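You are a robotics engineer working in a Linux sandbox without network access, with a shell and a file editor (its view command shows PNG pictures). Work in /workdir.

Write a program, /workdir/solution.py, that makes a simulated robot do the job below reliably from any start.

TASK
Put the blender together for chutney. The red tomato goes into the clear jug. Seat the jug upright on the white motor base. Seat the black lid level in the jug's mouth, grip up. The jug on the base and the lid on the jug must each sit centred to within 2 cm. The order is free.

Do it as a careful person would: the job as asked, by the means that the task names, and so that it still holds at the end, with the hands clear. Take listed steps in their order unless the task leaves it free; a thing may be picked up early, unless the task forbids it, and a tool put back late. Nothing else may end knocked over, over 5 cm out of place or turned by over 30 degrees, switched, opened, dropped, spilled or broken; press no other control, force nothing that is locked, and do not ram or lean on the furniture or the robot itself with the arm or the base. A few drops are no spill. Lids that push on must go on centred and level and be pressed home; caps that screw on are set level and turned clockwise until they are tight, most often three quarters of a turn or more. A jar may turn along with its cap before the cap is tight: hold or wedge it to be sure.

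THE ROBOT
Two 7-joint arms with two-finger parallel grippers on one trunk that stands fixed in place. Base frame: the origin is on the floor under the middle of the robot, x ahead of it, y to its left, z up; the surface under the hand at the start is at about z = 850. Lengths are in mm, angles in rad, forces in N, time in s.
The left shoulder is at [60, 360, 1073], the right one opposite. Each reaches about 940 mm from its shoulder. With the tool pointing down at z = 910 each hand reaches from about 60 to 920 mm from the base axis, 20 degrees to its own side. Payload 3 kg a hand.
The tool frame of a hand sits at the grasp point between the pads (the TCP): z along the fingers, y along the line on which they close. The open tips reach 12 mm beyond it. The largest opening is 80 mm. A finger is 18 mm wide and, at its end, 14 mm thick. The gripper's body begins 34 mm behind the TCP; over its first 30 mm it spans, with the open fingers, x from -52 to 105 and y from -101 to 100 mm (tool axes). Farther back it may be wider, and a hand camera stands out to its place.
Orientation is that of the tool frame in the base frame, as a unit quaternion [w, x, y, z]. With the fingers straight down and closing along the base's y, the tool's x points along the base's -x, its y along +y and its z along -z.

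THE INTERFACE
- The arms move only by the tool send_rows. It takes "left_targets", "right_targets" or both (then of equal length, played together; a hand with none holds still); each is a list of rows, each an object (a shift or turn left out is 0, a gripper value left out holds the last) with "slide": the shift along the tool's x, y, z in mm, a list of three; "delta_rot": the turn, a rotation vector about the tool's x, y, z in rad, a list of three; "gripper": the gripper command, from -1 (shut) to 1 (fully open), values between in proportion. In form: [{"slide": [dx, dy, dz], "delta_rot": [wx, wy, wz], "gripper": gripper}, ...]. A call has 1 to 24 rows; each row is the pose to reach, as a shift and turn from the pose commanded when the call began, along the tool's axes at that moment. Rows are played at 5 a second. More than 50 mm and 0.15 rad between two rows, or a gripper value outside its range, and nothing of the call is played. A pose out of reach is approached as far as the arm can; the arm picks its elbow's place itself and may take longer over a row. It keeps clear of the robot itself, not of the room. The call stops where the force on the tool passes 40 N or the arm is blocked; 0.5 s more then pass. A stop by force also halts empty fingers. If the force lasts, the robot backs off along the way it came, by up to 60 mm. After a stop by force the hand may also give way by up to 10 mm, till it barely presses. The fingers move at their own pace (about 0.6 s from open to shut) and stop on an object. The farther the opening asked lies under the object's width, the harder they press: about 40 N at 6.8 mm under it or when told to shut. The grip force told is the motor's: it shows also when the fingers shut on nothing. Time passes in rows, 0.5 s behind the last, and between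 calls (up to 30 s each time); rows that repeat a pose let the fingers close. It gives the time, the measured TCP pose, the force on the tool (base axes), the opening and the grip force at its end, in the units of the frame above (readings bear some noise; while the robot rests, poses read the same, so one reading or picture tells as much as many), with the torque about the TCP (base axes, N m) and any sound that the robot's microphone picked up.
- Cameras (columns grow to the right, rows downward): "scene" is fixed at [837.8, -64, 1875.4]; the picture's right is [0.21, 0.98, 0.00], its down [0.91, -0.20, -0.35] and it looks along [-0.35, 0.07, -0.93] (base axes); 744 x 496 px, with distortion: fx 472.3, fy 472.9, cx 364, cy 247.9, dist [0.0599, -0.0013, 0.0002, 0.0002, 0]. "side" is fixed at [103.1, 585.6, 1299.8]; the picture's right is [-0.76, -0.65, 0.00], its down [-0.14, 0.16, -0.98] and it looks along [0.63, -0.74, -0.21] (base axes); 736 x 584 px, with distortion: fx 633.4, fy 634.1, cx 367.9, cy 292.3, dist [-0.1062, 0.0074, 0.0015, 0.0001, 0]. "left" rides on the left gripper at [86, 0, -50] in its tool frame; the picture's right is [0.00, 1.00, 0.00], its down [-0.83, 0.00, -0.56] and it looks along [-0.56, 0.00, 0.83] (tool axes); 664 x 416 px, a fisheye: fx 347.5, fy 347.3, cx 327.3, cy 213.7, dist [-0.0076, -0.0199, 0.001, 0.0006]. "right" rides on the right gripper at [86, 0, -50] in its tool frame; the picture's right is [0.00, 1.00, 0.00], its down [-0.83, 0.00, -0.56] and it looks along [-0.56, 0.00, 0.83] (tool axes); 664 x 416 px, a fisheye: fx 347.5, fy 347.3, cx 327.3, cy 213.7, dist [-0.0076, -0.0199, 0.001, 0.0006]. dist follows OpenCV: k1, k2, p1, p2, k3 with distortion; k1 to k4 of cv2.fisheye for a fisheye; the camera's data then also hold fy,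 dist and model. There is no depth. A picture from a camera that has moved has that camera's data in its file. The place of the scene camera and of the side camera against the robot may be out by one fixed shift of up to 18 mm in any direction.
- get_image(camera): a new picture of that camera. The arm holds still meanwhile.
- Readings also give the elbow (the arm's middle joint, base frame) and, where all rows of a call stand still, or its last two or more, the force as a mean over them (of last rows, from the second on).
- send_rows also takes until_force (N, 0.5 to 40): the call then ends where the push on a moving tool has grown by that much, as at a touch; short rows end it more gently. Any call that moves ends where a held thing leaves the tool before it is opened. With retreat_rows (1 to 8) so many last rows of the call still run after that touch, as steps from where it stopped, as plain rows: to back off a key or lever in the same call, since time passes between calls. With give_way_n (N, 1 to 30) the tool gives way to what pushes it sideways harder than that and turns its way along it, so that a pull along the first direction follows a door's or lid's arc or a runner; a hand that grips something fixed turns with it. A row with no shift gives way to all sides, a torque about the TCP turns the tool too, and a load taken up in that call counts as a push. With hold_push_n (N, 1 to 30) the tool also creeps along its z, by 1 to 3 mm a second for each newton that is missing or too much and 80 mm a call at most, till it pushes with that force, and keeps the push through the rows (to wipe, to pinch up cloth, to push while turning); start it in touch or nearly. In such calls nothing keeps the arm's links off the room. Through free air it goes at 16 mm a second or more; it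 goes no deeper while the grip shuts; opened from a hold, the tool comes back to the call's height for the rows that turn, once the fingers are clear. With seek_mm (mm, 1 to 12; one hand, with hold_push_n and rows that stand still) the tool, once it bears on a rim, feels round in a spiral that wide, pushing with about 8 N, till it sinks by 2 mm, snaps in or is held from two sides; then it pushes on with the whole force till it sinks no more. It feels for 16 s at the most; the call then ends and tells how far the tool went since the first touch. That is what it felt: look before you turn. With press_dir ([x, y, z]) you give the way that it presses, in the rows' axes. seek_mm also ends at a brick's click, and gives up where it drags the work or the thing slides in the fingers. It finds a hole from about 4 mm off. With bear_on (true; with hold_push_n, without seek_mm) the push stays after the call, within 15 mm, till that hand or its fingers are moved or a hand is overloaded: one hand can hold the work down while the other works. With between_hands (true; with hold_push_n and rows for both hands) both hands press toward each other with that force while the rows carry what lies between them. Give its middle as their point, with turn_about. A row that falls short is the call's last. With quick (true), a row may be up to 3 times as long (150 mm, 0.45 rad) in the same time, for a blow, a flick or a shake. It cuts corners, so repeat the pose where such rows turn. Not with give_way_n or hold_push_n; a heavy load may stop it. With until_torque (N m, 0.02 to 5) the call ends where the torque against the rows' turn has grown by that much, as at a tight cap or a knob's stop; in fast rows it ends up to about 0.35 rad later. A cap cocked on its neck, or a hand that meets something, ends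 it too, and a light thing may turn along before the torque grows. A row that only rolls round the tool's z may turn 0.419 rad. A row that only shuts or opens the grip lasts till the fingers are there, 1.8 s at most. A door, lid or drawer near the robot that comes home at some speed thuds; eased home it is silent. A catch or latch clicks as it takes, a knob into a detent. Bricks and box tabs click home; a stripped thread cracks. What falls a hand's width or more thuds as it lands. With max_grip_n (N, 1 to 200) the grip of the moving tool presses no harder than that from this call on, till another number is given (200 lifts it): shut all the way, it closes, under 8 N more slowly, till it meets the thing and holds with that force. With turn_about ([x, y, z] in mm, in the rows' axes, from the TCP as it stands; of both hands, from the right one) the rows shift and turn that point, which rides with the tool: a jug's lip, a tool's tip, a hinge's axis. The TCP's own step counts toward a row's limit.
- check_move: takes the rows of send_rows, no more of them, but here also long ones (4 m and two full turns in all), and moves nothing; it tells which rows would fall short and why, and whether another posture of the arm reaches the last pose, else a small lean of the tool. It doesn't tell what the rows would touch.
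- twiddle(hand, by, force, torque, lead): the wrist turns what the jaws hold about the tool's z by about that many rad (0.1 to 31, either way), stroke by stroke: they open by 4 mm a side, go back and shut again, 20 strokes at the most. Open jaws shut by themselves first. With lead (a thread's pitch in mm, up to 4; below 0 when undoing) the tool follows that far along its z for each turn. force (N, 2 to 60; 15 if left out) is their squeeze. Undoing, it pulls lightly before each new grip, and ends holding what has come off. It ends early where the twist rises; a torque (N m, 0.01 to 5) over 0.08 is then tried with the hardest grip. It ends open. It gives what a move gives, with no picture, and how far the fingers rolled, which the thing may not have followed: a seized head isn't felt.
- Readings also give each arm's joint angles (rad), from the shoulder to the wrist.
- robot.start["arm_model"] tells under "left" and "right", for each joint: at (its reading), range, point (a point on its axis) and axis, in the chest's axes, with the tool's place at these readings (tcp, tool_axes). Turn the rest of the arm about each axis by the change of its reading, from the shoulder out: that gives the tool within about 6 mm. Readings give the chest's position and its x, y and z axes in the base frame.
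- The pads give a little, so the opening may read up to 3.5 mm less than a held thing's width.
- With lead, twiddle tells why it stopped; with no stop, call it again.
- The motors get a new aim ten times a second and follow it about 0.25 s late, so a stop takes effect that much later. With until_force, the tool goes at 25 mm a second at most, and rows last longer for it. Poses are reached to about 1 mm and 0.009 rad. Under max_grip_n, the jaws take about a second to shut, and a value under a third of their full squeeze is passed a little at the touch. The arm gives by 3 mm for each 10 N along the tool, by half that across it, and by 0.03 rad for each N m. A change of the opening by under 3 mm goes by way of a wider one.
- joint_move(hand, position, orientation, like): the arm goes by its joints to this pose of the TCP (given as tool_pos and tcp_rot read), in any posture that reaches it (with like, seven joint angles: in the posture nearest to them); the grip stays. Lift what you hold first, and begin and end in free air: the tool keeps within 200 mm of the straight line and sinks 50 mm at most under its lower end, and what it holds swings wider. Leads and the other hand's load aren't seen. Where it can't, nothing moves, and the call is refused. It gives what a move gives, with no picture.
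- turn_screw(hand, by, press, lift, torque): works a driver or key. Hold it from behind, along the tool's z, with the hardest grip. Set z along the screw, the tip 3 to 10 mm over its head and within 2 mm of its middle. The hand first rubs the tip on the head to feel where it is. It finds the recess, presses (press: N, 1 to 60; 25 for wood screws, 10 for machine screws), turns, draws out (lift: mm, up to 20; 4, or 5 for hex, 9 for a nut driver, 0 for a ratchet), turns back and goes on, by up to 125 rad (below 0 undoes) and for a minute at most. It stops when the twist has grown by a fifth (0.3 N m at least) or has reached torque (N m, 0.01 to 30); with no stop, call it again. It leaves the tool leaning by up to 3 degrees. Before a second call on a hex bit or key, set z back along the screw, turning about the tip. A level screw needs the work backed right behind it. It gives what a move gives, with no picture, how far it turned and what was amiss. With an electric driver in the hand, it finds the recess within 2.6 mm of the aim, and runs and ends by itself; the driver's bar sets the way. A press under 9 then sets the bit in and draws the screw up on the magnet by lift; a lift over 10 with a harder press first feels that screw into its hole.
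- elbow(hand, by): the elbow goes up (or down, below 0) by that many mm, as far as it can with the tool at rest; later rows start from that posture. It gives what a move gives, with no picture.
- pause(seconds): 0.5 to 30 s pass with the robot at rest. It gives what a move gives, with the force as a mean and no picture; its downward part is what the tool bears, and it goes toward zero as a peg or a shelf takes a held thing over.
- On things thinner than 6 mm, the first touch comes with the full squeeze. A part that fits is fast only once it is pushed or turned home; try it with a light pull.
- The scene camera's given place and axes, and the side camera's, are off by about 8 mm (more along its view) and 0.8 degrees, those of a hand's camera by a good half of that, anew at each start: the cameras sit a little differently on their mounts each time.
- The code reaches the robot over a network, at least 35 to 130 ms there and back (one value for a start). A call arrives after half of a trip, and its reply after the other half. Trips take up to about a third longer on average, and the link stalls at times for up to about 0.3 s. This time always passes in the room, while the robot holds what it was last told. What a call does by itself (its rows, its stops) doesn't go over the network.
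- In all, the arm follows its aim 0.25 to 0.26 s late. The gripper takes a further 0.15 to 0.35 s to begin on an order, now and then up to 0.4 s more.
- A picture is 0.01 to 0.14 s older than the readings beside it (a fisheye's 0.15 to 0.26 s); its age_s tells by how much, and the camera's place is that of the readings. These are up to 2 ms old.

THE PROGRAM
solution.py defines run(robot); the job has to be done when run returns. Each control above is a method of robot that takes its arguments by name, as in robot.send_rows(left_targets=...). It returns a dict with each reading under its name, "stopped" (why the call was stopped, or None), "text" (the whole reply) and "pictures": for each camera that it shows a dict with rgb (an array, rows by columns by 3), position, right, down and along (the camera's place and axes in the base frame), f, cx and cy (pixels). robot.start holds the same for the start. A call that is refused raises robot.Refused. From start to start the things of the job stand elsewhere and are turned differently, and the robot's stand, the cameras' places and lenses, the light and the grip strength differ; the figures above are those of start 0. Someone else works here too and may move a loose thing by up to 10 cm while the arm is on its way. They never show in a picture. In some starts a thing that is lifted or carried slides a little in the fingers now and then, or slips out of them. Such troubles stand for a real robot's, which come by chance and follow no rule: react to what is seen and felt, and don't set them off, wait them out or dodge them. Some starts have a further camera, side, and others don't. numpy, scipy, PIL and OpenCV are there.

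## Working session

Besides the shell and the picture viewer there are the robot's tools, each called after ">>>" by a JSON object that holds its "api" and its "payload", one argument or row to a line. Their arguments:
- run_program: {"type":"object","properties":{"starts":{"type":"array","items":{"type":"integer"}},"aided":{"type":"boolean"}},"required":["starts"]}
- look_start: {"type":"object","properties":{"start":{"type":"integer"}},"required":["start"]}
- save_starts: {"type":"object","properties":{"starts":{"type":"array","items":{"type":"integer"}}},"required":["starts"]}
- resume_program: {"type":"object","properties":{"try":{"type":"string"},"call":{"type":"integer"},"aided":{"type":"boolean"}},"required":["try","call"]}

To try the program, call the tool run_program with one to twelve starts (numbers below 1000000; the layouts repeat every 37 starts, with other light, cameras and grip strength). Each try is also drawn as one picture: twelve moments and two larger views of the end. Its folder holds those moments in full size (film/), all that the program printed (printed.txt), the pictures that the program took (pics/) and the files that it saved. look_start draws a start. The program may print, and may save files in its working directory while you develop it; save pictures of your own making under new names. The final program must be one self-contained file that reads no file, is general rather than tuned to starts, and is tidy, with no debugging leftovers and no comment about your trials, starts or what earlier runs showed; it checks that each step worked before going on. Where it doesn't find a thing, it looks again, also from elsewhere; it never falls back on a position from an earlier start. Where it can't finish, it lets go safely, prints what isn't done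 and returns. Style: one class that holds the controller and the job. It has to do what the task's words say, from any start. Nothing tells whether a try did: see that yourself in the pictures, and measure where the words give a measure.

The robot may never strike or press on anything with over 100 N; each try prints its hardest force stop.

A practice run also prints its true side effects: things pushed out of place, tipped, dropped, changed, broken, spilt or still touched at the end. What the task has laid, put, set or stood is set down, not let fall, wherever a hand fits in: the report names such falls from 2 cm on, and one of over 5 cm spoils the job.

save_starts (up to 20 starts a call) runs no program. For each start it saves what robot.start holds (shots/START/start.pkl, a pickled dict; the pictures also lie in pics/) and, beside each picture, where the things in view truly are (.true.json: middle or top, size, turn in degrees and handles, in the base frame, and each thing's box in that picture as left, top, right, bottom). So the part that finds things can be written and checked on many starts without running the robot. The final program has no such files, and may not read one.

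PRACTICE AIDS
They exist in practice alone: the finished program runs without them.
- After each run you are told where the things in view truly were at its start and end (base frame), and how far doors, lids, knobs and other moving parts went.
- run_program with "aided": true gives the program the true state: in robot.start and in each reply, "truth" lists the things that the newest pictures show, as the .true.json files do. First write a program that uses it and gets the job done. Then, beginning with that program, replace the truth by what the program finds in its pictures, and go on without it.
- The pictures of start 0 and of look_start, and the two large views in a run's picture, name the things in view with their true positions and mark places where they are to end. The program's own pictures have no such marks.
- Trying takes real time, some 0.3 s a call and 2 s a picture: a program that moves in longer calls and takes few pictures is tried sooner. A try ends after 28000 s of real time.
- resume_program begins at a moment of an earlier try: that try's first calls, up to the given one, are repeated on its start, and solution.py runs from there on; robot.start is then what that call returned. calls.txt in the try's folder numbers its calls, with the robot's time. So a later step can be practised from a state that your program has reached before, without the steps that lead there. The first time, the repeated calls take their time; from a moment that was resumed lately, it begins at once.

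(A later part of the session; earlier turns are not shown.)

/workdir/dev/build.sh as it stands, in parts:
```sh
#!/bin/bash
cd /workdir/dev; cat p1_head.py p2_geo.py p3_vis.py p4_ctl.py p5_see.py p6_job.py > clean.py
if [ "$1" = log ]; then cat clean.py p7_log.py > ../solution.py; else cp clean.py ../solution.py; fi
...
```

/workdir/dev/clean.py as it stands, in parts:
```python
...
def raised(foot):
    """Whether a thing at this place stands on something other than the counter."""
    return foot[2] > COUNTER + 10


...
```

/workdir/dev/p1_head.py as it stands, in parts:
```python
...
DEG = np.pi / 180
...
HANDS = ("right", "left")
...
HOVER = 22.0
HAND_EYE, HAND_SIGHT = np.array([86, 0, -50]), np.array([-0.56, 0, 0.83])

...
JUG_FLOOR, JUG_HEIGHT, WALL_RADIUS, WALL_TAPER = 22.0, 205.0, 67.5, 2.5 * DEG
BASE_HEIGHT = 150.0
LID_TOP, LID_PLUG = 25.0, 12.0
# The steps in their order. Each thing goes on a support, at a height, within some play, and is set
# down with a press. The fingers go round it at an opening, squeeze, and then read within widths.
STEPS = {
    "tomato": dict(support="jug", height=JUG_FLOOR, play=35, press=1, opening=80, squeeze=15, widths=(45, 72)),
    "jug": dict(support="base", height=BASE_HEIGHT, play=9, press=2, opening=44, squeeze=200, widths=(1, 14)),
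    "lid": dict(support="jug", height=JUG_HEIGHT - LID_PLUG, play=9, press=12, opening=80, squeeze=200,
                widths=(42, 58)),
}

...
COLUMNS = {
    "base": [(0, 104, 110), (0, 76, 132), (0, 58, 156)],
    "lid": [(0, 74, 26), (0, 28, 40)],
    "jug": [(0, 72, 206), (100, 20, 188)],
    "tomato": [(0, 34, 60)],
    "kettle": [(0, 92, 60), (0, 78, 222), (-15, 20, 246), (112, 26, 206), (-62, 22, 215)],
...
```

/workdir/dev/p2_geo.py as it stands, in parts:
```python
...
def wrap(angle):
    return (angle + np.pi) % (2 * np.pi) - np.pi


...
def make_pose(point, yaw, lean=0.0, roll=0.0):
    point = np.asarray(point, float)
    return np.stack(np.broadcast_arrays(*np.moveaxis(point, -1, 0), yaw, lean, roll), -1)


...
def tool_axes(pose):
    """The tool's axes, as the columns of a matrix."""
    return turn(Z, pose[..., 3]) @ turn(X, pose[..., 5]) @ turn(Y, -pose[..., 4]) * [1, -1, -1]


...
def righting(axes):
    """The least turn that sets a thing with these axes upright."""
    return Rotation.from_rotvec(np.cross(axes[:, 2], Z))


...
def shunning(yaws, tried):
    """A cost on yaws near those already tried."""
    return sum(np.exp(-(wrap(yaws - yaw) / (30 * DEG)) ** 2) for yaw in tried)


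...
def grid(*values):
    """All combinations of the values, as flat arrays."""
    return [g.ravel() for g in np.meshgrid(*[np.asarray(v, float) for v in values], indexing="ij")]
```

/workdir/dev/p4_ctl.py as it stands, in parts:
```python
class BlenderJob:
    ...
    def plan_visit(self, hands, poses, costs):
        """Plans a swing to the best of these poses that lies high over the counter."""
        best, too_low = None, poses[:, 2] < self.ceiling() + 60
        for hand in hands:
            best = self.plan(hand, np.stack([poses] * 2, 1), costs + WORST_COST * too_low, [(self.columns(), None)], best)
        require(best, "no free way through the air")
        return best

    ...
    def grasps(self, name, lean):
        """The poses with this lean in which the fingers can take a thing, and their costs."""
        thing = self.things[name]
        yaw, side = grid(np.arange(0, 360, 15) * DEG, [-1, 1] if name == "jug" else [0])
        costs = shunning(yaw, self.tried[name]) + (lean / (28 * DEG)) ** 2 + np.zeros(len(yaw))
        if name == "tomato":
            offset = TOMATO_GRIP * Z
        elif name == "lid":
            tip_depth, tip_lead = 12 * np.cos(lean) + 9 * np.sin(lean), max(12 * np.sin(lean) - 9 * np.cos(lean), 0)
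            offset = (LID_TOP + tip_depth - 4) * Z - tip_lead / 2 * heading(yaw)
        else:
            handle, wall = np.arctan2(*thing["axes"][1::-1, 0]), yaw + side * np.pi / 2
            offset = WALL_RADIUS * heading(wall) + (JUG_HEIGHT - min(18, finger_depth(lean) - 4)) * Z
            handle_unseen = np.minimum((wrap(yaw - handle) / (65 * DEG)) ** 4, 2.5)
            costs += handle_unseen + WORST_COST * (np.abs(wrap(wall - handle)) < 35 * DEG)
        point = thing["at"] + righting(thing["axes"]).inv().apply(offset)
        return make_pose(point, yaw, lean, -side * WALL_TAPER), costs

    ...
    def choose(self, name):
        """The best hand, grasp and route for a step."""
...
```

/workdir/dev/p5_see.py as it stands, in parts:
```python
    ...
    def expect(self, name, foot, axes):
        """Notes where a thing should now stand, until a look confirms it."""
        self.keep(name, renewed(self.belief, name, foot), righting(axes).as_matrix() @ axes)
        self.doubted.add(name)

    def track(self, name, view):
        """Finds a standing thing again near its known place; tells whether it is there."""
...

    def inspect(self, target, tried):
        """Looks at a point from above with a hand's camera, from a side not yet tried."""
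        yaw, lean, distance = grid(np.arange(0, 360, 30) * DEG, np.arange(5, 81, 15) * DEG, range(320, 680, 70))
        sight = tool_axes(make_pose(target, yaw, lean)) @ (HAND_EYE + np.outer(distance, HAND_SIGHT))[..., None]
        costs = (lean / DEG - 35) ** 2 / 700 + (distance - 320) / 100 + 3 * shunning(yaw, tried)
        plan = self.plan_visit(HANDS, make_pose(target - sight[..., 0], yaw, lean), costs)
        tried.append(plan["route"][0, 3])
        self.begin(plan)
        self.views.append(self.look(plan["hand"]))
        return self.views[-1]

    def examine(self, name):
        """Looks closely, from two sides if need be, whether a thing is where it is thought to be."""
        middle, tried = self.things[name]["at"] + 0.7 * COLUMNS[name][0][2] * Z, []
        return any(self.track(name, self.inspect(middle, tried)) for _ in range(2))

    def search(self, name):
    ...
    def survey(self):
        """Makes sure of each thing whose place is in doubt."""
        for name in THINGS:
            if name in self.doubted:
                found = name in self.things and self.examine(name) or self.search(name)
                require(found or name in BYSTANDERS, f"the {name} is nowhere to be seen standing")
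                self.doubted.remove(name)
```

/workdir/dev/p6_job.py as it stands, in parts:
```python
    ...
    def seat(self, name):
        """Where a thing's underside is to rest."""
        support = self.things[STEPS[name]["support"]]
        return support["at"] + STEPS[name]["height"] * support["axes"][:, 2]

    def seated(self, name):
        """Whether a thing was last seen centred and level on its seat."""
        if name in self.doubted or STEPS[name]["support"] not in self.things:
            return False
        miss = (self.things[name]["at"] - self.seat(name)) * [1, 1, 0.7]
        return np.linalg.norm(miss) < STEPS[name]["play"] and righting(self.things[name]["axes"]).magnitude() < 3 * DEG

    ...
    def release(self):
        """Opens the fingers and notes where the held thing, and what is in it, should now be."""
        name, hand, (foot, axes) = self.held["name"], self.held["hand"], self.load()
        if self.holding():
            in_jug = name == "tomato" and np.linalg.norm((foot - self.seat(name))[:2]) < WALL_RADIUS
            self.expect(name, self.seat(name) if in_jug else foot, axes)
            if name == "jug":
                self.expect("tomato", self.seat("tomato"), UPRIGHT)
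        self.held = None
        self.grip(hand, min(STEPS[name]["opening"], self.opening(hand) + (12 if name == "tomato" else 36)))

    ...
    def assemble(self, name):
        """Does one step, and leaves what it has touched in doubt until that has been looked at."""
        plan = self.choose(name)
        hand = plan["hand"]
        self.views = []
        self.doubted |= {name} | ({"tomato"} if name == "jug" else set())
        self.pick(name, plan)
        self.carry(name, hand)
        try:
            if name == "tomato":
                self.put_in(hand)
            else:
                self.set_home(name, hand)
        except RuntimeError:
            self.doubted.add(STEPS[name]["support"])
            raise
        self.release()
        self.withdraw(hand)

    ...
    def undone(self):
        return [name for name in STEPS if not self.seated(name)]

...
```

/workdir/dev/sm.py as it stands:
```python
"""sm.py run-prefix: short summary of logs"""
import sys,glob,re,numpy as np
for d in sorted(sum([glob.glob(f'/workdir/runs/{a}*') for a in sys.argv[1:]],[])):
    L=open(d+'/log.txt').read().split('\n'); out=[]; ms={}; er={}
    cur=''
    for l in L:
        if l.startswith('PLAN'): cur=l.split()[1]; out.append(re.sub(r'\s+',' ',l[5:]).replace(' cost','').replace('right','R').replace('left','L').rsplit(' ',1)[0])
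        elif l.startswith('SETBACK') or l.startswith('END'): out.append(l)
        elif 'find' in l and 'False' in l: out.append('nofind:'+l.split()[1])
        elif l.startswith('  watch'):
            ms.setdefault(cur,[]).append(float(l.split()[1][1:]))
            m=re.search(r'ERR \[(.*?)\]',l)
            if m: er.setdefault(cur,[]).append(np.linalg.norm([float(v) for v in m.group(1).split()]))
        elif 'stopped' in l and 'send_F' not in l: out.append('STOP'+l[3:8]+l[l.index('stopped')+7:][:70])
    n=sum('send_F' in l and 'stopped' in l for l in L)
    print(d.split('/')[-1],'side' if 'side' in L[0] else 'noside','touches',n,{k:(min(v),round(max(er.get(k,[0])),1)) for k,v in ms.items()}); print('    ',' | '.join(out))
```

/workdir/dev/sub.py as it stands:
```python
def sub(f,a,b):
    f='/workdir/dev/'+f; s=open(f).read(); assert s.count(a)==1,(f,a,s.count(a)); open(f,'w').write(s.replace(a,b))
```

View /workdir/viz/m2.png

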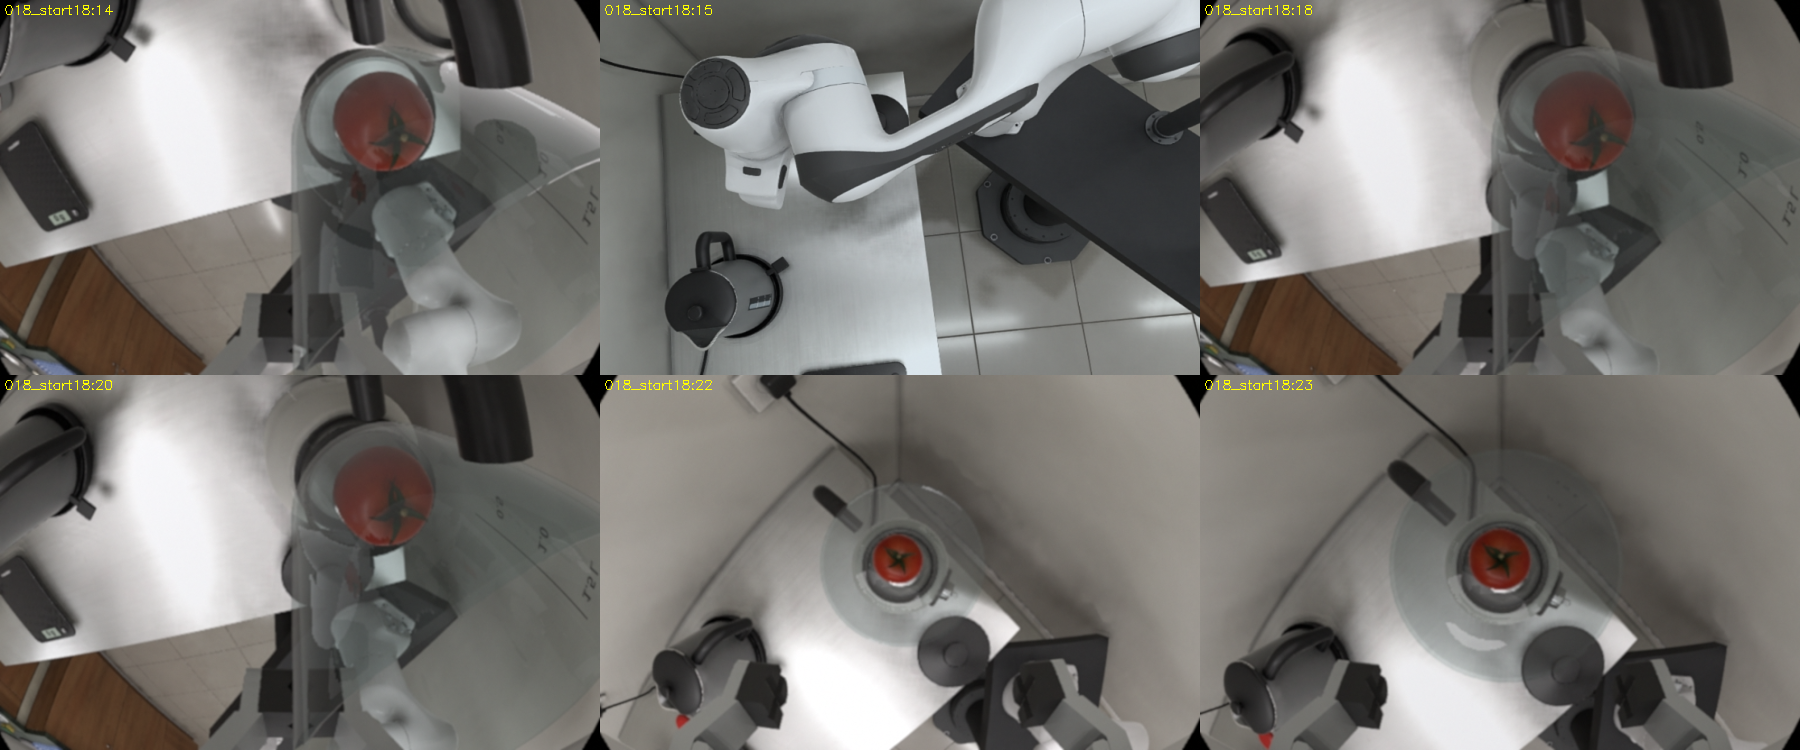

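```bash
cd /workdir/dev; python - <<'E'
from sub import sub
sub('p2_geo.py','''    return Rotation.from_rotvec(np.cross(axes[:, 2], Z))''','''    return Rotation.from_quat([*np.cross(axes[:, 2], Z), 1 + axes[2, 2]])''')
sub('p4_ctl.py','''        costs = shunning(yaw, self.tried[name]) + (lean / (28 * DEG)) ** 2 + np.zeros(len(yaw))''',
'''        costs = shunning(yaw, self.tried[name]) + ((lean - STEPS[name]["lean"]) / (28 * DEG)) ** 2''')
sub('p2_geo.py','''    return sum(np.exp(-(wrap(yaws - yaw) / (30 * DEG)) ** 2) for yaw in tried)''','''    return np.exp(-(wrap(yaws[:, None] - np.array(tried)) / (30 * DEG)) ** 2).sum(1)''')
sub('p1_head.py','''# down with a press. The fingers go round it at an opening, squeeze, and then read within widths.
STEPS = {
    "tomato": dict(support="jug", height=JUG_FLOOR, play=35, press=1, opening=80, squeeze=15, widths=(45, 72)),
    "jug": dict(support="base", height=BASE_HEIGHT, play=9, press=2, opening=44, squeeze=200, widths=(1, 14)),
    "lid": dict(support="jug", height=JUG_HEIGHT - LID_PLUG, play=9, press=12, opening=80, squeeze=200,
                widths=(42, 58)),
}''','''# down with a press. The fingers go round it at about a lean and an opening, squeeze, and then read
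# within widths.
STEPS = {
    "tomato": dict(support="jug", height=JUG_FLOOR, play=35, press=0,
                   lean=0, opening=80, squeeze=15, widths=(45, 72)),
    "jug": dict(support="base", height=BASE_HEIGHT, play=9, press=2,
                lean=30 * DEG, opening=44, squeeze=200, widths=(1, 14)),
    "lid": dict(support="jug", height=JUG_HEIGHT - LID_PLUG, play=9, press=12,
                lean=15 * DEG, opening=80, squeeze=200, widths=(42, 58)),
}''')
sub('p5_see.py','''    def inspect(self, target, tried):
        """Looks at a point from above with a hand's camera, from a side not yet tried."""
        yaw, lean, distance = grid(np.arange(0, 360, 30) * DEG, np.arange(5, 81, 15) * DEG, range(320, 680, 70))
        sight = tool_axes(make_pose(target, yaw, lean)) @ (HAND_EYE + np.outer(distance, HAND_SIGHT))[..., None]
        costs = (lean / DEG - 35) ** 2 / 700 + (distance - 320) / 100 + 3 * shunning(yaw, tried)
        plan = self.plan_visit(HANDS, make_pose(target - sight[..., 0], yaw, lean), costs)
''','''    def inspect(self, target, tried, slant=0.0):
        """Looks down at a point with a hand's camera, at about this slant and from a side not yet tried."""
        yaw, lean, distance = grid(np.arange(0, 360, 30) * DEG, np.arange(-10, 81, 15) * DEG, range(320, 680, 70))
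        axes = tool_axes(make_pose(target, yaw, lean))
        points = target - axes @ HAND_EYE - distance[:, None] * (axes @ HAND_SIGHT)
        askew = np.arccos(-axes[:, 2] @ HAND_SIGHT) - slant
        costs = (askew / (20 * DEG)) ** 2 + (distance - 320) / 100 + 3 * shunning(yaw, tried)
        plan = self.plan_visit(HANDS, make_pose(points, yaw, lean), costs)
''')
sub('p1_head.py','np.array([-0.56, 0, 0.83])','np.array([-0.559, 0, 0.829])')
sub('p5_see.py','''        middle, tried = self.things[name]["at"] + 0.7 * COLUMNS[name][0][2] * Z, []
        return any(self.track(name, self.inspect(middle, tried)) for _ in range(2))
''','''        foot, tried, found = self.things[name]["at"], [], False
        slant = 40 * DEG if name == "lid" and raised(foot) else 0.0
        for _ in range(2):
            found |= self.track(name, self.inspect(foot + 0.7 * COLUMNS[name][0][2] * Z, tried, slant))
            if found and (not raised(foot) or self.seated(name)):
                break
        return found
''')
sub('p6_job.py','''        if name in self.doubted or STEPS[name]["support"] not in self.things:
            return False
''','')
sub('p6_job.py','''        return [name for name in STEPS if not self.seated(name)]''','''        return [name for name in STEPS if name in self.doubted or not self.seated(name)]''')
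sub('p6_job.py','''self.expect(name, self.seat(name) if in_jug else foot, axes)''','''self.expect(name, self.seat(name) if in_jug else foot, axes)''')
sub('p6_job.py','''        plan = self.choose(name)
''','''        if name == "jug" and not raised(self.things["jug"]["at"]):
            self.doubted.add("base")
            self.survey()
        plan = self.choose(name)
''')
E
./build.sh log
```

```text
1168 ../solution.py
```

>>> {"api": "run_program", "payload": {
  "starts": [22,23,24,25,26,28,29,30,31,32,33,36],
  "aided": true
}}

```text
start 22: the program ran to its end; ended at 285 s after 158 calls; force stops 0; side effects: none; picture: runs/019_start22/film.png
truly, at the start (base frame, mm): tomato middle [672.0, 115.0, 876.0]; blender jug top [564.0, -88.0, 872.0], turned 0.0 degrees; blender jug middle [589.0, -88.0, 953.0], turned 0.0 degrees; blender's base top [848.0, -235.0, 1000.0], turned -5.0 degrees; blender lid middle [597.0, -277.0, 869.0], turned -110.0 degrees; blender jug's rim top [564.0, -88.0, 1055.0], turned 90.0 degrees; blender speed dial middle [756.0, -228.0, 935.0], turned to 0.0 degrees (shut 0.0, open 120.0); blender drive middle [848.0, -235.0, 996.0], turned to -0.0 degrees (shut 0.0, open 180.0)
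truly, at the end (base frame, mm): tomato middle [845.0, -230.0, 1048.0]; blender jug top [848.0, -235.0, 1022.0], turned 37.0 degrees; blender jug middle [868.0, -220.0, 1103.0], turned 37.0 degrees; blender's base top [848.0, -235.0, 1000.0], turned -5.0 degrees; blender lid middle [848.0, -235.0, 1212.0], turned -2.0 degrees; blender jug's rim top [848.0, -235.0, 1205.0], turned 127.0 degrees
truly, parts that move: blender speed dial turns from 0 (shut) to 120 (open) degrees: 0 at the start, 0 to 0 on the way, 0 at the end; blender drive turns from 0 (shut) to 180 (open) degrees: -0 at the start, -0 to -0 on the way, -0 at the end; kettle lid turns from 0 (shut) to 82 (open) degrees: -0 at the start, -0 to -0 on the way, -0 at the end; kettle switch turns from 0 (shut) to 14 (open) degrees: 0 at the start, 0 to 0 on the way, 0 at the end; kitchen scale tare button slides from 0 (shut) to 2 (open) mm: -0 at the start, -0 to -0 on the way, -0 at the end; timer dial turns from 0 (shut) to 355 (open) degrees: 0 at the start, 0 to 0 on the way, 0 at the end
Setback: the jug slipped out of the fingers.
Setback: the lid slipped out of the fingers.
The blender is put together.

start 23: the program ran to its end; ended at 196 s after 105 calls; force stops 0; side effects: none; picture: runs/019_start23/film.png
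truly, at the start (base frame, mm): tomato middle [619.0, 249.0, 876.0]; blender jug top [627.0, 106.0, 872.0], turned 0.0 degrees; blender jug middle [652.0, 106.0, 953.0], turned 0.0 degrees; blender's base top [854.0, -228.0, 1000.0], turned 71.0 degrees; blender lid middle [583.0, -191.0, 869.0], turned -53.0 degrees; blender jug's rim top [627.0, 106.0, 1055.0], turned 90.0 degrees
truly, at the end (base frame, mm): tomato middle [858.0, -226.0, 1048.0]; blender jug top [854.0, -228.0, 1022.0], turned 0.0 degrees; blender jug middle [879.0, -228.0, 1103.0], turned 0.0 degrees; blender's base top [854.0, -228.0, 1000.0], turned 71.0 degrees; blender lid middle [855.0, -225.0, 1212.0], turned -32.0 degrees; blender jug's rim top [854.0, -228.0, 1205.0], turned 90.0 degrees
truly, parts that move: kitchen scale tare button slides from 0 (shut) to 2 (open) mm: -0 at the start, -0 to -0 on the way, -0 at the end; kettle lid turns from 0 (shut) to 82 (open) degrees: -0 at the start, -0 to -0 on the way, -0 at the end; kettle switch turns from 0 (shut) to 14 (open) degrees: 0 at the start, 0 to 0 on the way, 0 at the end; timer dial turns from 0 (shut) to 355 (open) degrees: 0 at the start, 0 to 0 on the way, 0 at the end; blender drive turns from 0 (shut) to 180 (open) degrees: -0 at the start, -0 to -0 on the way, 0 at the end; blender speed dial turns from 0 (shut) to 120 (open) degrees: 0 at the start, 0 to 0 on the way, 0 at the end
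The blender is put together.

start 24: the program ran to its end; ended at 197 s after 107 calls; force stops 0; side effects: none; picture: runs/019_start24/film.png
truly, at the start (base frame, mm): tomato middle [537.0, 216.0, 876.0]; blender jug top [605.0, 5.0, 872.0], turned 0.0 degrees; blender jug middle [630.0, 5.0, 953.0], turned 0.0 degrees; blender's base top [834.0, -208.0, 1000.0], turned 25.0 degrees; blender lid middle [608.0, -227.0, 869.0], turned 150.0 degrees; blender jug's rim top [605.0, 5.0, 1055.0], turned 90.0 degrees
truly, at the end (base frame, mm): tomato middle [833.0, -208.0, 1048.0]; blender jug top [833.0, -208.0, 1022.0], turned 0.0 degrees; blender jug middle [858.0, -208.0, 1103.0], turned 0.0 degrees; blender's base top [834.0, -208.0, 1000.0], turned 25.0 degrees; blender lid middle [833.0, -210.0, 1212.0], turned 170.0 degrees; blender jug's rim top [834.0, -208.0, 1205.0], turned 90.0 degrees
truly, parts that move: kitchen scale tare button slides from 0 (shut) to 2 (open) mm: -0 at the start, -0 to -0 on the way, -0 at the end; kettle lid turns from 0 (shut) to 82 (open) degrees: -0 at the start, -0 to -0 on the way, -0 at the end; kettle switch turns from 0 (shut) to 14 (open) degrees: 0 at the start, 0 to 0 on the way, 0 at the end; timer dial turns from 0 (shut) to 355 (open) degrees: 0 at the start, 0 to 0 on the way, 0 at the end; blender drive turns from 0 (shut) to 180 (open) degrees: -0 at the start, -0 to -0 on the way, 0 at the end; blender speed dial turns from 0 (shut) to 120 (open) degrees: 0 at the start, 0 to 0 on the way, 0 at the end
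The blender is put together.

start 25: the program ran to its end; ended at 236 s after 126 calls; force stops 0; side effects: none; picture: runs/019_start25/film.png
truly, at the start (base frame, mm): tomato middle [719.0, 196.0, 876.0]; blender jug top [610.0, 21.0, 872.0], turned 0.0 degrees; blender jug middle [635.0, 21.0, 953.0], turned 0.0 degrees; blender's base top [893.0, -205.0, 1000.0], turned 95.0 degrees; blender lid middle [581.0, -200.0, 869.0], turned -168.0 degrees; blender jug's rim top [610.0, 21.0, 1055.0], turned 90.0 degrees
truly, at the end (base frame, mm): tomato middle [896.0, -201.0, 1048.0]; blender jug top [893.0, -204.0, 1022.0], turned -5.0 degrees; blender jug middle [918.0, -207.0, 1103.0], turned -5.0 degrees; blender's base top [893.0, -205.0, 1000.0], turned 95.0 degrees; blender lid middle [893.0, -203.0, 1212.0], turned -65.0 degrees; blender jug's rim top [893.0, -204.0, 1205.0], turned 85.0 degrees
truly, parts that move: kettle lid turns from 0 (shut) to 82 (open) degrees: -0 at the start, -0 to -0 on the way, -0 at the end; kettle switch turns from 0 (shut) to 14 (open) degrees: 0 at the start, 0 to 0 on the way, 0 at the end; kitchen scale tare button slides from 0 (shut) to 2 (open) mm: -0 at the start, -0 to -0 on the way, -0 at the end; timer dial turns from 0 (shut) to 355 (open) degrees: 0 at the start, 0 to 0 on the way, 0 at the end; blender drive turns from 0 (shut) to 180 (open) degrees: -0 at the start, -0 to -0 on the way, 0 at the end; blender speed dial turns from 0 (shut) to 120 (open) degrees: 0 at the start, 0 to 0 on the way, 0 at the end
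Setback: the lid slipped out of the fingers.
The blender is put together.

start 26: the program ran to its end; ended at 205 s after 114 calls; force stops 0; side effects: none; picture: runs/019_start26/film.png
truly, at the start (base frame, mm): tomato middle [748.0, 143.0, 876.0]; blender jug top [582.0, -20.0, 872.0], turned 0.0 degrees; blender jug middle [607.0, -20.0, 953.0], turned 0.0 degrees; blender's base top [865.0, -184.0, 1000.0], turned 92.0 degrees; blender lid middle [590.0, -201.0, 869.0], turned -69.0 degrees; blender jug's rim top [582.0, -20.0, 1055.0], turned 90.0 degrees
truly, at the end (base frame, mm): tomato middle [868.0, -182.0, 1048.0]; blender jug top [865.0, -184.0, 1022.0], turned 1.0 degrees; blender jug middle [890.0, -183.0, 1103.0], turned 1.0 degrees; blender's base top [865.0, -184.0, 1000.0], turned 92.0 degrees; blender lid middle [866.0, -184.0, 1212.0], turned -49.0 degrees; blender jug's rim top [865.0, -184.0, 1205.0], turned 91.0 degrees
truly, parts that move: kettle lid turns from 0 (shut) to 82 (open) degrees: -0 at the start, -0 to -0 on the way, -0 at the end; kettle switch turns from 0 (shut) to 14 (open) degrees: 0 at the start, 0 to 0 on the way, 0 at the end; timer dial turns from 0 (shut) to 355 (open) degrees: 0 at the start, 0 to 0 on the way, 0 at the end; blender drive turns from 0 (shut) to 180 (open) degrees: 0 at the start, 0 to 0 on the way, 0 at the end; kitchen scale tare button slides from 0 (shut) to 2 (open) mm: -0 at the start, -0 to -0 on the way, -0 at the end; blender speed dial turns from 0 (shut) to 120 (open) degrees: 0 at the start, 0 to 0 on the way, 0 at the end
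The blender is put together.

start 28: the program ran to its end; ended at 203 s after 105 calls; force stops 0; side effects: none; picture: runs/019_start28/film.png
truly, at the start (base frame, mm): tomato middle [674.0, 242.0, 876.0]; blender jug top [589.0, 31.0, 872.0], turned 0.0 degrees; blender jug middle [614.0, 31.0, 953.0], turned 0.0 degrees; blender's base top [858.0, -219.0, 1000.0], turned 62.0 degrees; blender lid middle [603.0, -199.0, 869.0], turned -101.0 degrees; blender jug's rim top [589.0, 31.0, 1055.0], turned 90.0 degrees; blender drive middle [858.0, -219.0, 996.0], turned to -0.0 degrees (shut 0.0, open 180.0); blender speed dial middle [814.0, -301.0, 935.0], turned to 0.0 degrees (shut 0.0, open 120.0)
truly, at the end (base frame, mm): tomato middle [858.0, -214.0, 1048.0]; blender jug top [859.0, -219.0, 1022.0], turned 57.0 degrees; blender jug middle [872.0, -198.0, 1103.0], turned 57.0 degrees; blender's base top [858.0, -219.0, 1000.0], turned 62.0 degrees; blender lid middle [860.0, -221.0, 1212.0], turned -61.0 degrees; blender jug's rim top [859.0, -219.0, 1205.0], turned 147.0 degrees
truly, parts that move: blender drive turns from 0 (shut) to 180 (open) degrees: -0 at the start, -0 to -0 on the way, 0 at the end; blender speed dial turns from 0 (shut) to 120 (open) degrees: 0 at the start, 0 to 0 on the way, 0 at the end; kettle lid turns from 0 (shut) to 82 (open) degrees: -0 at the start, -0 to -0 on the way, -0 at the end; kitchen scale tare button slides from 0 (shut) to 2 (open) mm: -0 at the start, -0 to -0 on the way, -0 at the end; kettle switch turns from 0 (shut) to 14 (open) degrees: 0 at the start, 0 to 0 on the way, 0 at the end; timer dial turns from 0 (shut) to 355 (open) degrees: 0 at the start, 0 to 0 on the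 way, 0 at the end
The blender is put together.

start 29: the program ran to its end; ended at 225 s after 127 calls; force stops 0; side effects: none; picture: runs/019_start29/film.png
truly, at the start (base frame, mm): tomato middle [762.0, 167.0, 876.0]; blender jug top [614.0, -87.0, 872.0], turned 0.0 degrees; blender jug middle [639.0, -87.0, 953.0], turned 0.0 degrees; blender's base top [890.0, -208.0, 1000.0], turned 29.0 degrees; blender lid middle [667.0, -272.0, 869.0], turned 170.0 degrees; blender jug's rim top [614.0, -87.0, 1055.0], turned 90.0 degrees
truly, at the end (base frame, mm): tomato middle [892.0, -206.0, 1048.0]; blender jug top [890.0, -208.0, 1022.0], turned 0.0 degrees; blender jug middle [915.0, -208.0, 1103.0], turned 0.0 degrees; blender's base top [890.0, -208.0, 1000.0], turned 29.0 degrees; blender lid middle [891.0, -209.0, 1212.0], turned -168.0 degrees; blender jug's rim top [890.0, -208.0, 1205.0], turned 90.0 degrees
truly, parts that move: kettle lid turns from 0 (shut) to 82 (open) degrees: -0 at the start, -0 to -0 on the way, -0 at the end; kettle switch turns from 0 (shut) to 14 (open) degrees: 0 at the start, 0 to 0 on the way, 0 at the end; kitchen scale tare button slides from 0 (shut) to 2 (open) mm: -0 at the start, -0 to -0 on the way, -0 at the end; timer dial turns from 0 (shut) to 355 (open) degrees: 0 at the start, 0 to 0 on the way, 0 at the end; blender drive turns from 0 (shut) to 180 (open) degrees: -0 at the start, -0 to -0 on the way, 0 at the end; blender speed dial turns from 0 (shut) to 120 (open) degrees: 0 at the start, 0 to 0 on the way, 0 at the end
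Setback: the lid is no longer where it was.
The blender is put together.

start 30: the program ran to its end; ended at 233 s after 124 calls; force stops 0; side effects: none; picture: runs/019_start30/film.png
truly, at the start (base frame, mm): tomato middle [727.0, 167.0, 876.0]; blender jug top [657.0, 6.0, 872.0], turned 0.0 degrees; blender jug middle [682.0, 6.0, 953.0], turned 0.0 degrees; blender's base top [799.0, -257.0, 1000.0], turned 74.0 degrees; blender lid middle [595.0, -204.0, 869.0], turned -170.0 degrees; blender jug's rim top [657.0, 6.0, 1055.0], turned 90.0 degrees; blender drive middle [799.0, -257.0, 996.0], turned to -0.0 degrees (shut 0.0, open 180.0)
truly, at the end (base frame, mm): tomato middle [798.0, -264.0, 1048.0]; blender jug top [799.0, -257.0, 1022.0], turned 5.0 degrees; blender jug middle [824.0, -255.0, 1103.0], turned 5.0 degrees; blender's base top [799.0, -257.0, 1000.0], turned 74.0 degrees; blender lid middle [800.0, -258.0, 1212.0], turned -110.0 degrees; blender jug's rim top [799.0, -257.0, 1205.0], turned 95.0 degrees
truly, parts that move: blender drive turns from 0 (shut) to 180 (open) degrees: -0 at the start, -0 to -0 on the way, -0 at the end; kettle lid turns from 0 (shut) to 82 (open) degrees: -0 at the start, -0 to -0 on the way, -0 at the end; kettle switch turns from 0 (shut) to 14 (open) degrees: 0 at the start, 0 to 0 on the way, 0 at the end; kitchen scale tare button slides from 0 (shut) to 2 (open) mm: -0 at the start, -0 to -0 on the way, -0 at the end; timer dial turns from 0 (shut) to 355 (open) degrees: 0 at the start, 0 to 0 on the way, 0 at the end; blender speed dial turns from 0 (shut) to 120 (open) degrees: 0 at the start, 0 to 0 on the way, 0 at the end
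Setback: the lid slipped out of the fingers.
The blender is put together.

start 31: the program ran to its end; ended at 203 s after 107 calls; force stops 0; side effects: none; picture: runs/019_start31/film.png
truly, at the start (base frame, mm): tomato middle [709.0, 196.0, 876.0]; blender jug top [671.0, 51.0, 872.0], turned 0.0 degrees; blender jug middle [696.0, 51.0, 953.0], turned 0.0 degrees; blender's base top [835.0, -223.0, 1000.0], turned -106.0 degrees; blender lid middle [573.0, -138.0, 869.0], turned 26.0 degrees; blender jug's rim top [671.0, 51.0, 1055.0], turned 90.0 degrees; blender drive middle [835.0, -223.0, 996.0], turned to 0.6 degrees (shut 0.0, open 180.0); kettle lid middle [901.0, 135.0, 1065.0], turned to -0.0 degrees (shut 0.0, open 82.0)
truly, at the end (base frame, mm): tomato middle [833.0, -222.0, 1048.0]; blender jug top [835.0, -223.0, 1022.0], turned -84.0 degrees; blender jug middle [838.0, -247.0, 1103.0], turned -84.0 degrees; blender's base top [835.0, -223.0, 1000.0], turned -106.0 degrees; blender lid middle [835.0, -223.0, 1212.0], turned 47.0 degrees; blender jug's rim top [835.0, -223.0, 1205.0], turned 6.0 degrees
truly, parts that move: blender drive turns from 0 (shut) to 180 (open) degrees: 0.6 at the start, 0.6 to 0.6 on the way, 0.6 at the end; kettle lid turns from 0 (shut) to 82 (open) degrees: -0 at the start, -0 to -0 on the way, -0 at the end; kettle switch turns from 0 (shut) to 14 (open) degrees: 0 at the start, 0 to 0 on the way, 0 at the end; kitchen scale tare button slides from 0 (shut) to 2 (open) mm: -0 at the start, -0 to -0 on the way, -0 at the end; timer dial turns from 0 (shut) to 355 (open) degrees: 0 at the start, 0 to 0 on the way, 0 at the end; blender speed dial turns from 0 (shut) to 120 (open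) degrees: 0 at the start, 0 to 0 on the way, 0 at the end
The blender is put together.

start 32: the program ran to its end; ended at 122 s after 68 calls; force stops 0; side effects: none; picture: runs/019_start32/film.png
truly, at the start (base frame, mm): tomato middle [645.0, 207.0, 876.0]; blender jug top [601.0, 51.0, 872.0], turned 0.0 degrees; blender jug middle [626.0, 51.0, 953.0], turned 0.0 degrees; blender's base top [862.0, -240.0, 1000.0], turned 71.0 degrees; blender lid middle [596.0, -125.0, 869.0], turned -86.0 degrees; blender jug's rim top [601.0, 51.0, 1055.0], turned 90.0 degrees; kettle lid middle [901.0, 135.0, 1065.0], turned to -0.0 degrees (shut 0.0, open 82.0); kitchen scale tare button middle [594.0, 345.0, 869.0], slid to -0.0 (shut 0.0, open 2.0)
truly, at the end (base frame, mm): tomato middle [609.0, 119.0, 904.0]; blender jug top [612.0, 99.0, 872.0], turned 2.0 degrees; blender jug middle [637.0, 100.0, 953.0], turned 2.0 degrees; blender's base top [862.0, -240.0, 1000.0], turned 71.0 degrees; blender lid middle [596.0, -125.0, 869.0], turned -86.0 degrees; blender jug's rim top [612.0, 99.0, 1055.0], turned 92.0 degrees
truly, parts that move: kettle lid turns from 0 (shut) to 82 (open) degrees: -0 at the start, -0 to -0 on the way, -0 at the end; kitchen scale tare button slides from 0 (shut) to 2 (open) mm: -0 at the start, -0 to -0 on the way, -0 at the end; kettle switch turns from 0 (shut) to 14 (open) degrees: 0 at the start, 0 to 0 on the way, 0 at the end; timer dial turns from 0 (shut) to 355 (open) degrees: 0 at the start, 0 to 0 on the way, 0 at the end; blender drive turns from 0 (shut) to 180 (open) degrees: 4.6 at the start, 4.6 to 4.6 on the way, 4.6 at the end; blender speed dial turns from 0 (shut) to 120 (open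) degrees: 0 at the start, 0 to 0 on the way, 0 at the end
Setback: the jug slipped out of the fingers.
Setback: the robot refused: it found no way there; nothing moved.
Setback: the robot refused: it found no way there; nothing moved.
Setback: the robot refused: it found no way there; nothing moved.
Setback: the robot refused: it found no way there; nothing moved.
Setback: the robot refused: it found no way there; nothing moved.
Setback: the robot refused: it found no way there; nothing moved.
Setback: the robot refused: it found no way there; nothing moved.
Setback: the robot refused: it found no way there; nothing moved.
Setback: the robot refused: it found no way there; nothing moved.
Setback: the robot refused: it found no way there; nothing moved.
Not done: the tomato is not seen in its place with the jug.
Not done: the jug is not seen in its place with the base.
Not done: the lid is not seen in its place with the jug.

start 33: the program ran to its end; ended at 246 s after 137 calls; force stops 0; side effects: none; picture: runs/019_start33/film.png
truly, at the start (base frame, mm): tomato middle [681.0, 265.0, 876.0]; blender jug top [645.0, 29.0, 872.0], turned 0.0 degrees; blender jug middle [670.0, 29.0, 953.0], turned 0.0 degrees; blender's base top [847.0, -267.0, 1000.0], turned -61.0 degrees; blender lid middle [578.0, -197.0, 869.0], turned 113.0 degrees; blender jug's rim top [645.0, 29.0, 1055.0], turned 90.0 degrees; kettle lid middle [901.0, 135.0, 1065.0], turned to -0.0 degrees (shut 0.0, open 82.0); kitchen scale tare button middle [594.0, 345.0, 869.0], slid to -0.0 (shut 0.0, open 2.0)
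truly, at the end (base frame, mm): tomato middle [860.0, -272.0, 1048.0]; blender jug top [847.0, -266.0, 1022.0], turned 9.0 degrees; blender jug middle [872.0, -263.0, 1103.0], turned 9.0 degrees; blender's base top [847.0, -267.0, 1000.0], turned -61.0 degrees; blender lid middle [847.0, -269.0, 1212.0], turned 118.0 degrees; blender jug's rim top [847.0, -266.0, 1205.0], turned 99.0 degrees
truly, parts that move: kettle lid turns from 0 (shut) to 82 (open) degrees: -0 at the start, -0 to -0 on the way, -0 at the end; kitchen scale tare button slides from 0 (shut) to 2 (open) mm: -0 at the start, -0 to -0 on the way, -0 at the end; timer dial turns from 0 (shut) to 355 (open) degrees: 0 at the start, 0 to 0 on the way, 0 at the end; kettle switch turns from 0 (shut) to 14 (open) degrees: 0 at the start, 0 to 0 on the way, 0 at the end; blender speed dial turns from 0 (shut) to 120 (open) degrees: 0 at the start, 0 to 0 on the way, 0 at the end; blender drive turns from 0 (shut) to 180 (open) degrees: -0 at the start, -0 to -0 on the way, 0 at the end
Setback: the jug slipped out of the fingers.
The blender is put together.

start 36: the program ran to its end; ended at 196 s after 106 calls; force stops 0; side effects: none; picture: runs/019_start36/film.png
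truly, at the start (base frame, mm): tomato middle [679.0, -292.0, 876.0]; blender jug top [540.0, -408.0, 872.0], turned -45.0 degrees; blender jug middle [557.0, -425.0, 953.0], turned -45.0 degrees; blender's base top [420.0, -721.0, 1000.0], turned 67.0 degrees; blender lid middle [288.0, -527.0, 869.0], turned -15.0 degrees; blender jug's rim top [540.0, -408.0, 1055.0], turned 45.0 degrees; blender drive middle [420.0, -721.0, 996.0], turned to -0.1 degrees (shut 0.0, open 180.0); kettle lid middle [767.0, -506.0, 1065.0], turned to -0.0 degrees (shut 0.0, open 82.0)
truly, at the end (base frame, mm): tomato middle [418.0, -727.0, 1048.0]; blender jug top [420.0, -720.0, 1022.0], turned -43.0 degrees; blender jug middle [438.0, -737.0, 1103.0], turned -43.0 degrees; blender's base top [420.0, -721.0, 1000.0], turned 67.0 degrees; blender lid middle [421.0, -721.0, 1212.0], turned 5.0 degrees; blender jug's rim top [420.0, -720.0, 1205.0], turned 47.0 degrees
truly, parts that move: blender drive turns from 0 (shut) to 180 (open) degrees: -0.1 at the start, -0.1 to -0.1 on the way, -0.1 at the end; kettle lid turns from 0 (shut) to 82 (open) degrees: -0 at the start, -0 to -0 on the way, -0 at the end; kitchen scale tare button slides from 0 (shut) to 2 (open) mm: -0 at the start, -0 to -0 on the way, -0 at the end; kettle switch turns from 0 (shut) to 14 (open) degrees: 0 at the start, 0 to 0 on the way, 0 at the end; timer dial turns from 0 (shut) to 355 (open) degrees: 0 at the start, 0 to 0 on the way, 0 at the end; blender speed dial turns from 0 (shut) to 120 (open) degrees: 0 at the start, 0 to 0 on the way, 0 at the end
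The blender is put together.
```

```bash
cd /workdir/dev; python sm.py 019 | sed 's/np.float64//g'
```

```text
019_start22 side touches 5 {'jug': (0.72, (1.4)), 'lid': (0.89, (1.2))}
     tomato L 0.2 [180. 0. -0.] -> [180. 0. -0.] | jug R 0.2 [ 0. 35. -2.5] -> [ 0. 35. -2.5] | STOP #46  in row 12 (right hand): the held thing left the tool; the commanded p | SETBACK the jug slipped out of the fingers | jug R 0.6 [30. 25. -2.5] -> [10. 25. -2.5] | lid R 0.8 [300. 35. -0.] -> [340. 35. -0.] | STOP #110 in row 8 (right hand): the held thing left the tool; the commanded po | SETBACK the lid slipped out of the fingers | lid R 1.0 [255. 35. -0.] -> [355. 35. -0.] | END t 285.0 []
019_start23 side touches 4 {'jug': (0.75, (1.5)), 'lid': (0.89, (1.3))}
     tomato L 1.5 [225. 25. -0.] -> [225. 0. -0.] | jug R 0.1 [ 0. 35. -2.5] -> [ 0. 35. -2.5] | lid R 0.7 [330. 35. -0.] -> [350. 35. -0.] | END t 196.1 []
019_start24 side touches 4 {'jug': (0.75, (0.9)), 'lid': (0.93, (1.4))}
     tomato L 0.2 [180. 0. -0.] -> [180. 0. -0.] | jug R 0.1 [ 0. 35. -2.5] -> [ 0. 35. -2.5] | lid R 0.7 [330. 35. -0.] -> [350. 35. -0.] | END t 197.1 []
019_start25 side touches 5 {'jug': (0.8, (1.8)), 'lid': (0.86, (1.5))}
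     tomato L 0.2 [195. 0. -0.] -> [195. 0. -0.] | jug R 0.3 [330. 35. 2.5] -> [330. 35. 2.5] | lid R 1.5 [330. 42. -0.] -> [370. 42. -0.] | STOP #82  in row 10 (right hand): the held thing left the tool; the commanded p | SETBACK the lid slipped out of the fingers | lid R 1.6 [270. 42. -0.] -> [370. 42. -0.] | END t 236.0 []
019_start26 side touches 4 {'jug': (0.7, (1.7)), 'lid': (0.95, (1.0))}
     tomato L 1.3 [210. 0. -0.] -> [210. 0. -0.] | jug R 0.4 [15. 35. -2.5] -> [15. 35. -2.5] | lid R 1.2 [330. 42. -0.] -> [350. 42. -0.] | END t 205.0 []
019_start28 side touches 4 {'jug': (0.7, (1.3)), 'lid': (0.91, (1.3))}
     tomato L 0.2 [180. 0. -0.] -> [180. 0. -0.] | jug R 5.0 [330. 25. -2.5] -> [370. 25. -2.5] | lid R 0.8 [315. 35. -0.] -> [355. 35. -0.] | END t 203.1 []
019_start29 side touches 4 {'jug': (0.69, (1.1)), 'lid': (0.91, (1.3))}
     tomato L 0.2 [195. 0. -0.] -> [195. 0. -0.] | jug R 0.3 [15. 35. -2.5] -> [15. 35. -2.5] | lid R 1.2 [345. 42. -0.] -> [365. 42. -0.] | SETBACK the lid is no longer where it was | lid R 1.2 [345. 42. -0.] -> [365. 42. -0.] | END t 224.6 []
019_start30 side touches 5 {'jug': (0.73, (2.0)), 'lid': (0.88, (1.2))}
     tomato L 1.7 [285. 25. -0.] -> [245. 0. -0.] | jug R 0.1 [345. 35. -2.5] -> [345. 35. -2.5] | lid R 0.2 [330. 25. -0.] -> [330. 25. -0.] | STOP #80  in row 9 (right hand): the held thing left the tool; the commanded po | SETBACK the lid slipped out of the fingers | lid R 0.5 [285. 25. -0.] -> [325. 25. -0.] | END t 232.5 []
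019_start31 side touches 4 {'jug': (0.63, (1.9)), 'lid': (0.93, (1.6))}
     tomato L 1.1 [105. 0. -0.] -> [105. 0. -0.] | jug R 4.8 [45. 25. 2.5] -> [ 5. 25. 2.5] | lid R 0.7 [315. 35. -0.] -> [335. 35. -0.] | END t 203.1 []
019_start32 side touches 1 {'jug': (0.84, (1.4))}
     tomato L 0.4 [105. 0. -0.] -> [105. 0. -0.] | jug R 3.2 [345. 25. -2.5] -> [385. 25. -2.5] | STOP #47  in row 9 (right hand): the held thing left the tool; the commanded po | SETBACK the jug slipped out of the fingers | SETBACK the robot refused: it found no way there; nothing moved | SETBACK the robot refused: it found no way there; nothing moved | SETBACK the robot refused: it found no way there; nothing moved | SETBACK the robot refused: it found no way there; nothing moved | SETBACK the robot refused: it found no way there; nothing moved | SETBACK the robot refused: it found no way there; nothing moved | SETBACK the robot refused: it found no way there; nothing moved | SETBACK the robot refused: it found no way there; nothing moved | SETBACK the robot refused: it found no way there; nothing moved | SETBACK the robot refused: it found no way there; nothing moved | END t 122.4 ['tomato', 'jug', 'lid']
019_start33 side touches 4 {'jug': (0.74, (3.6)), 'lid': (0.91, (1.8))}
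     tomato L 0.1 [195. 0. -0.] -> [195. 0. -0.] | jug R 0.1 [15. 25. -2.5] -> [15. 25. -2.5] | STOP #50  in row 9 (right hand): the held thing left the tool; the commanded po | SETBACK the jug slipped out of the fingers | jug R 0.4 [330. 25. 2.5] -> [330. 25. 2.5] | lid R 0.6 [345. 35. -0.] -> [345. 35. -0.] | END t 246.3 []
019_start36 side touches 4 {'jug': (0.66, (1.6)), 'lid': (0.93, (1.7))}
     tomato R 0.5 [255. 15. -0.] -> [255. 0. -0.] | jug R 0.1 [300. 25. -2.5] -> [300. 25. -2.5] | lid R 1.4 [165. 35. -0.] -> [165. 35. -0.] | END t 196.2 []
```

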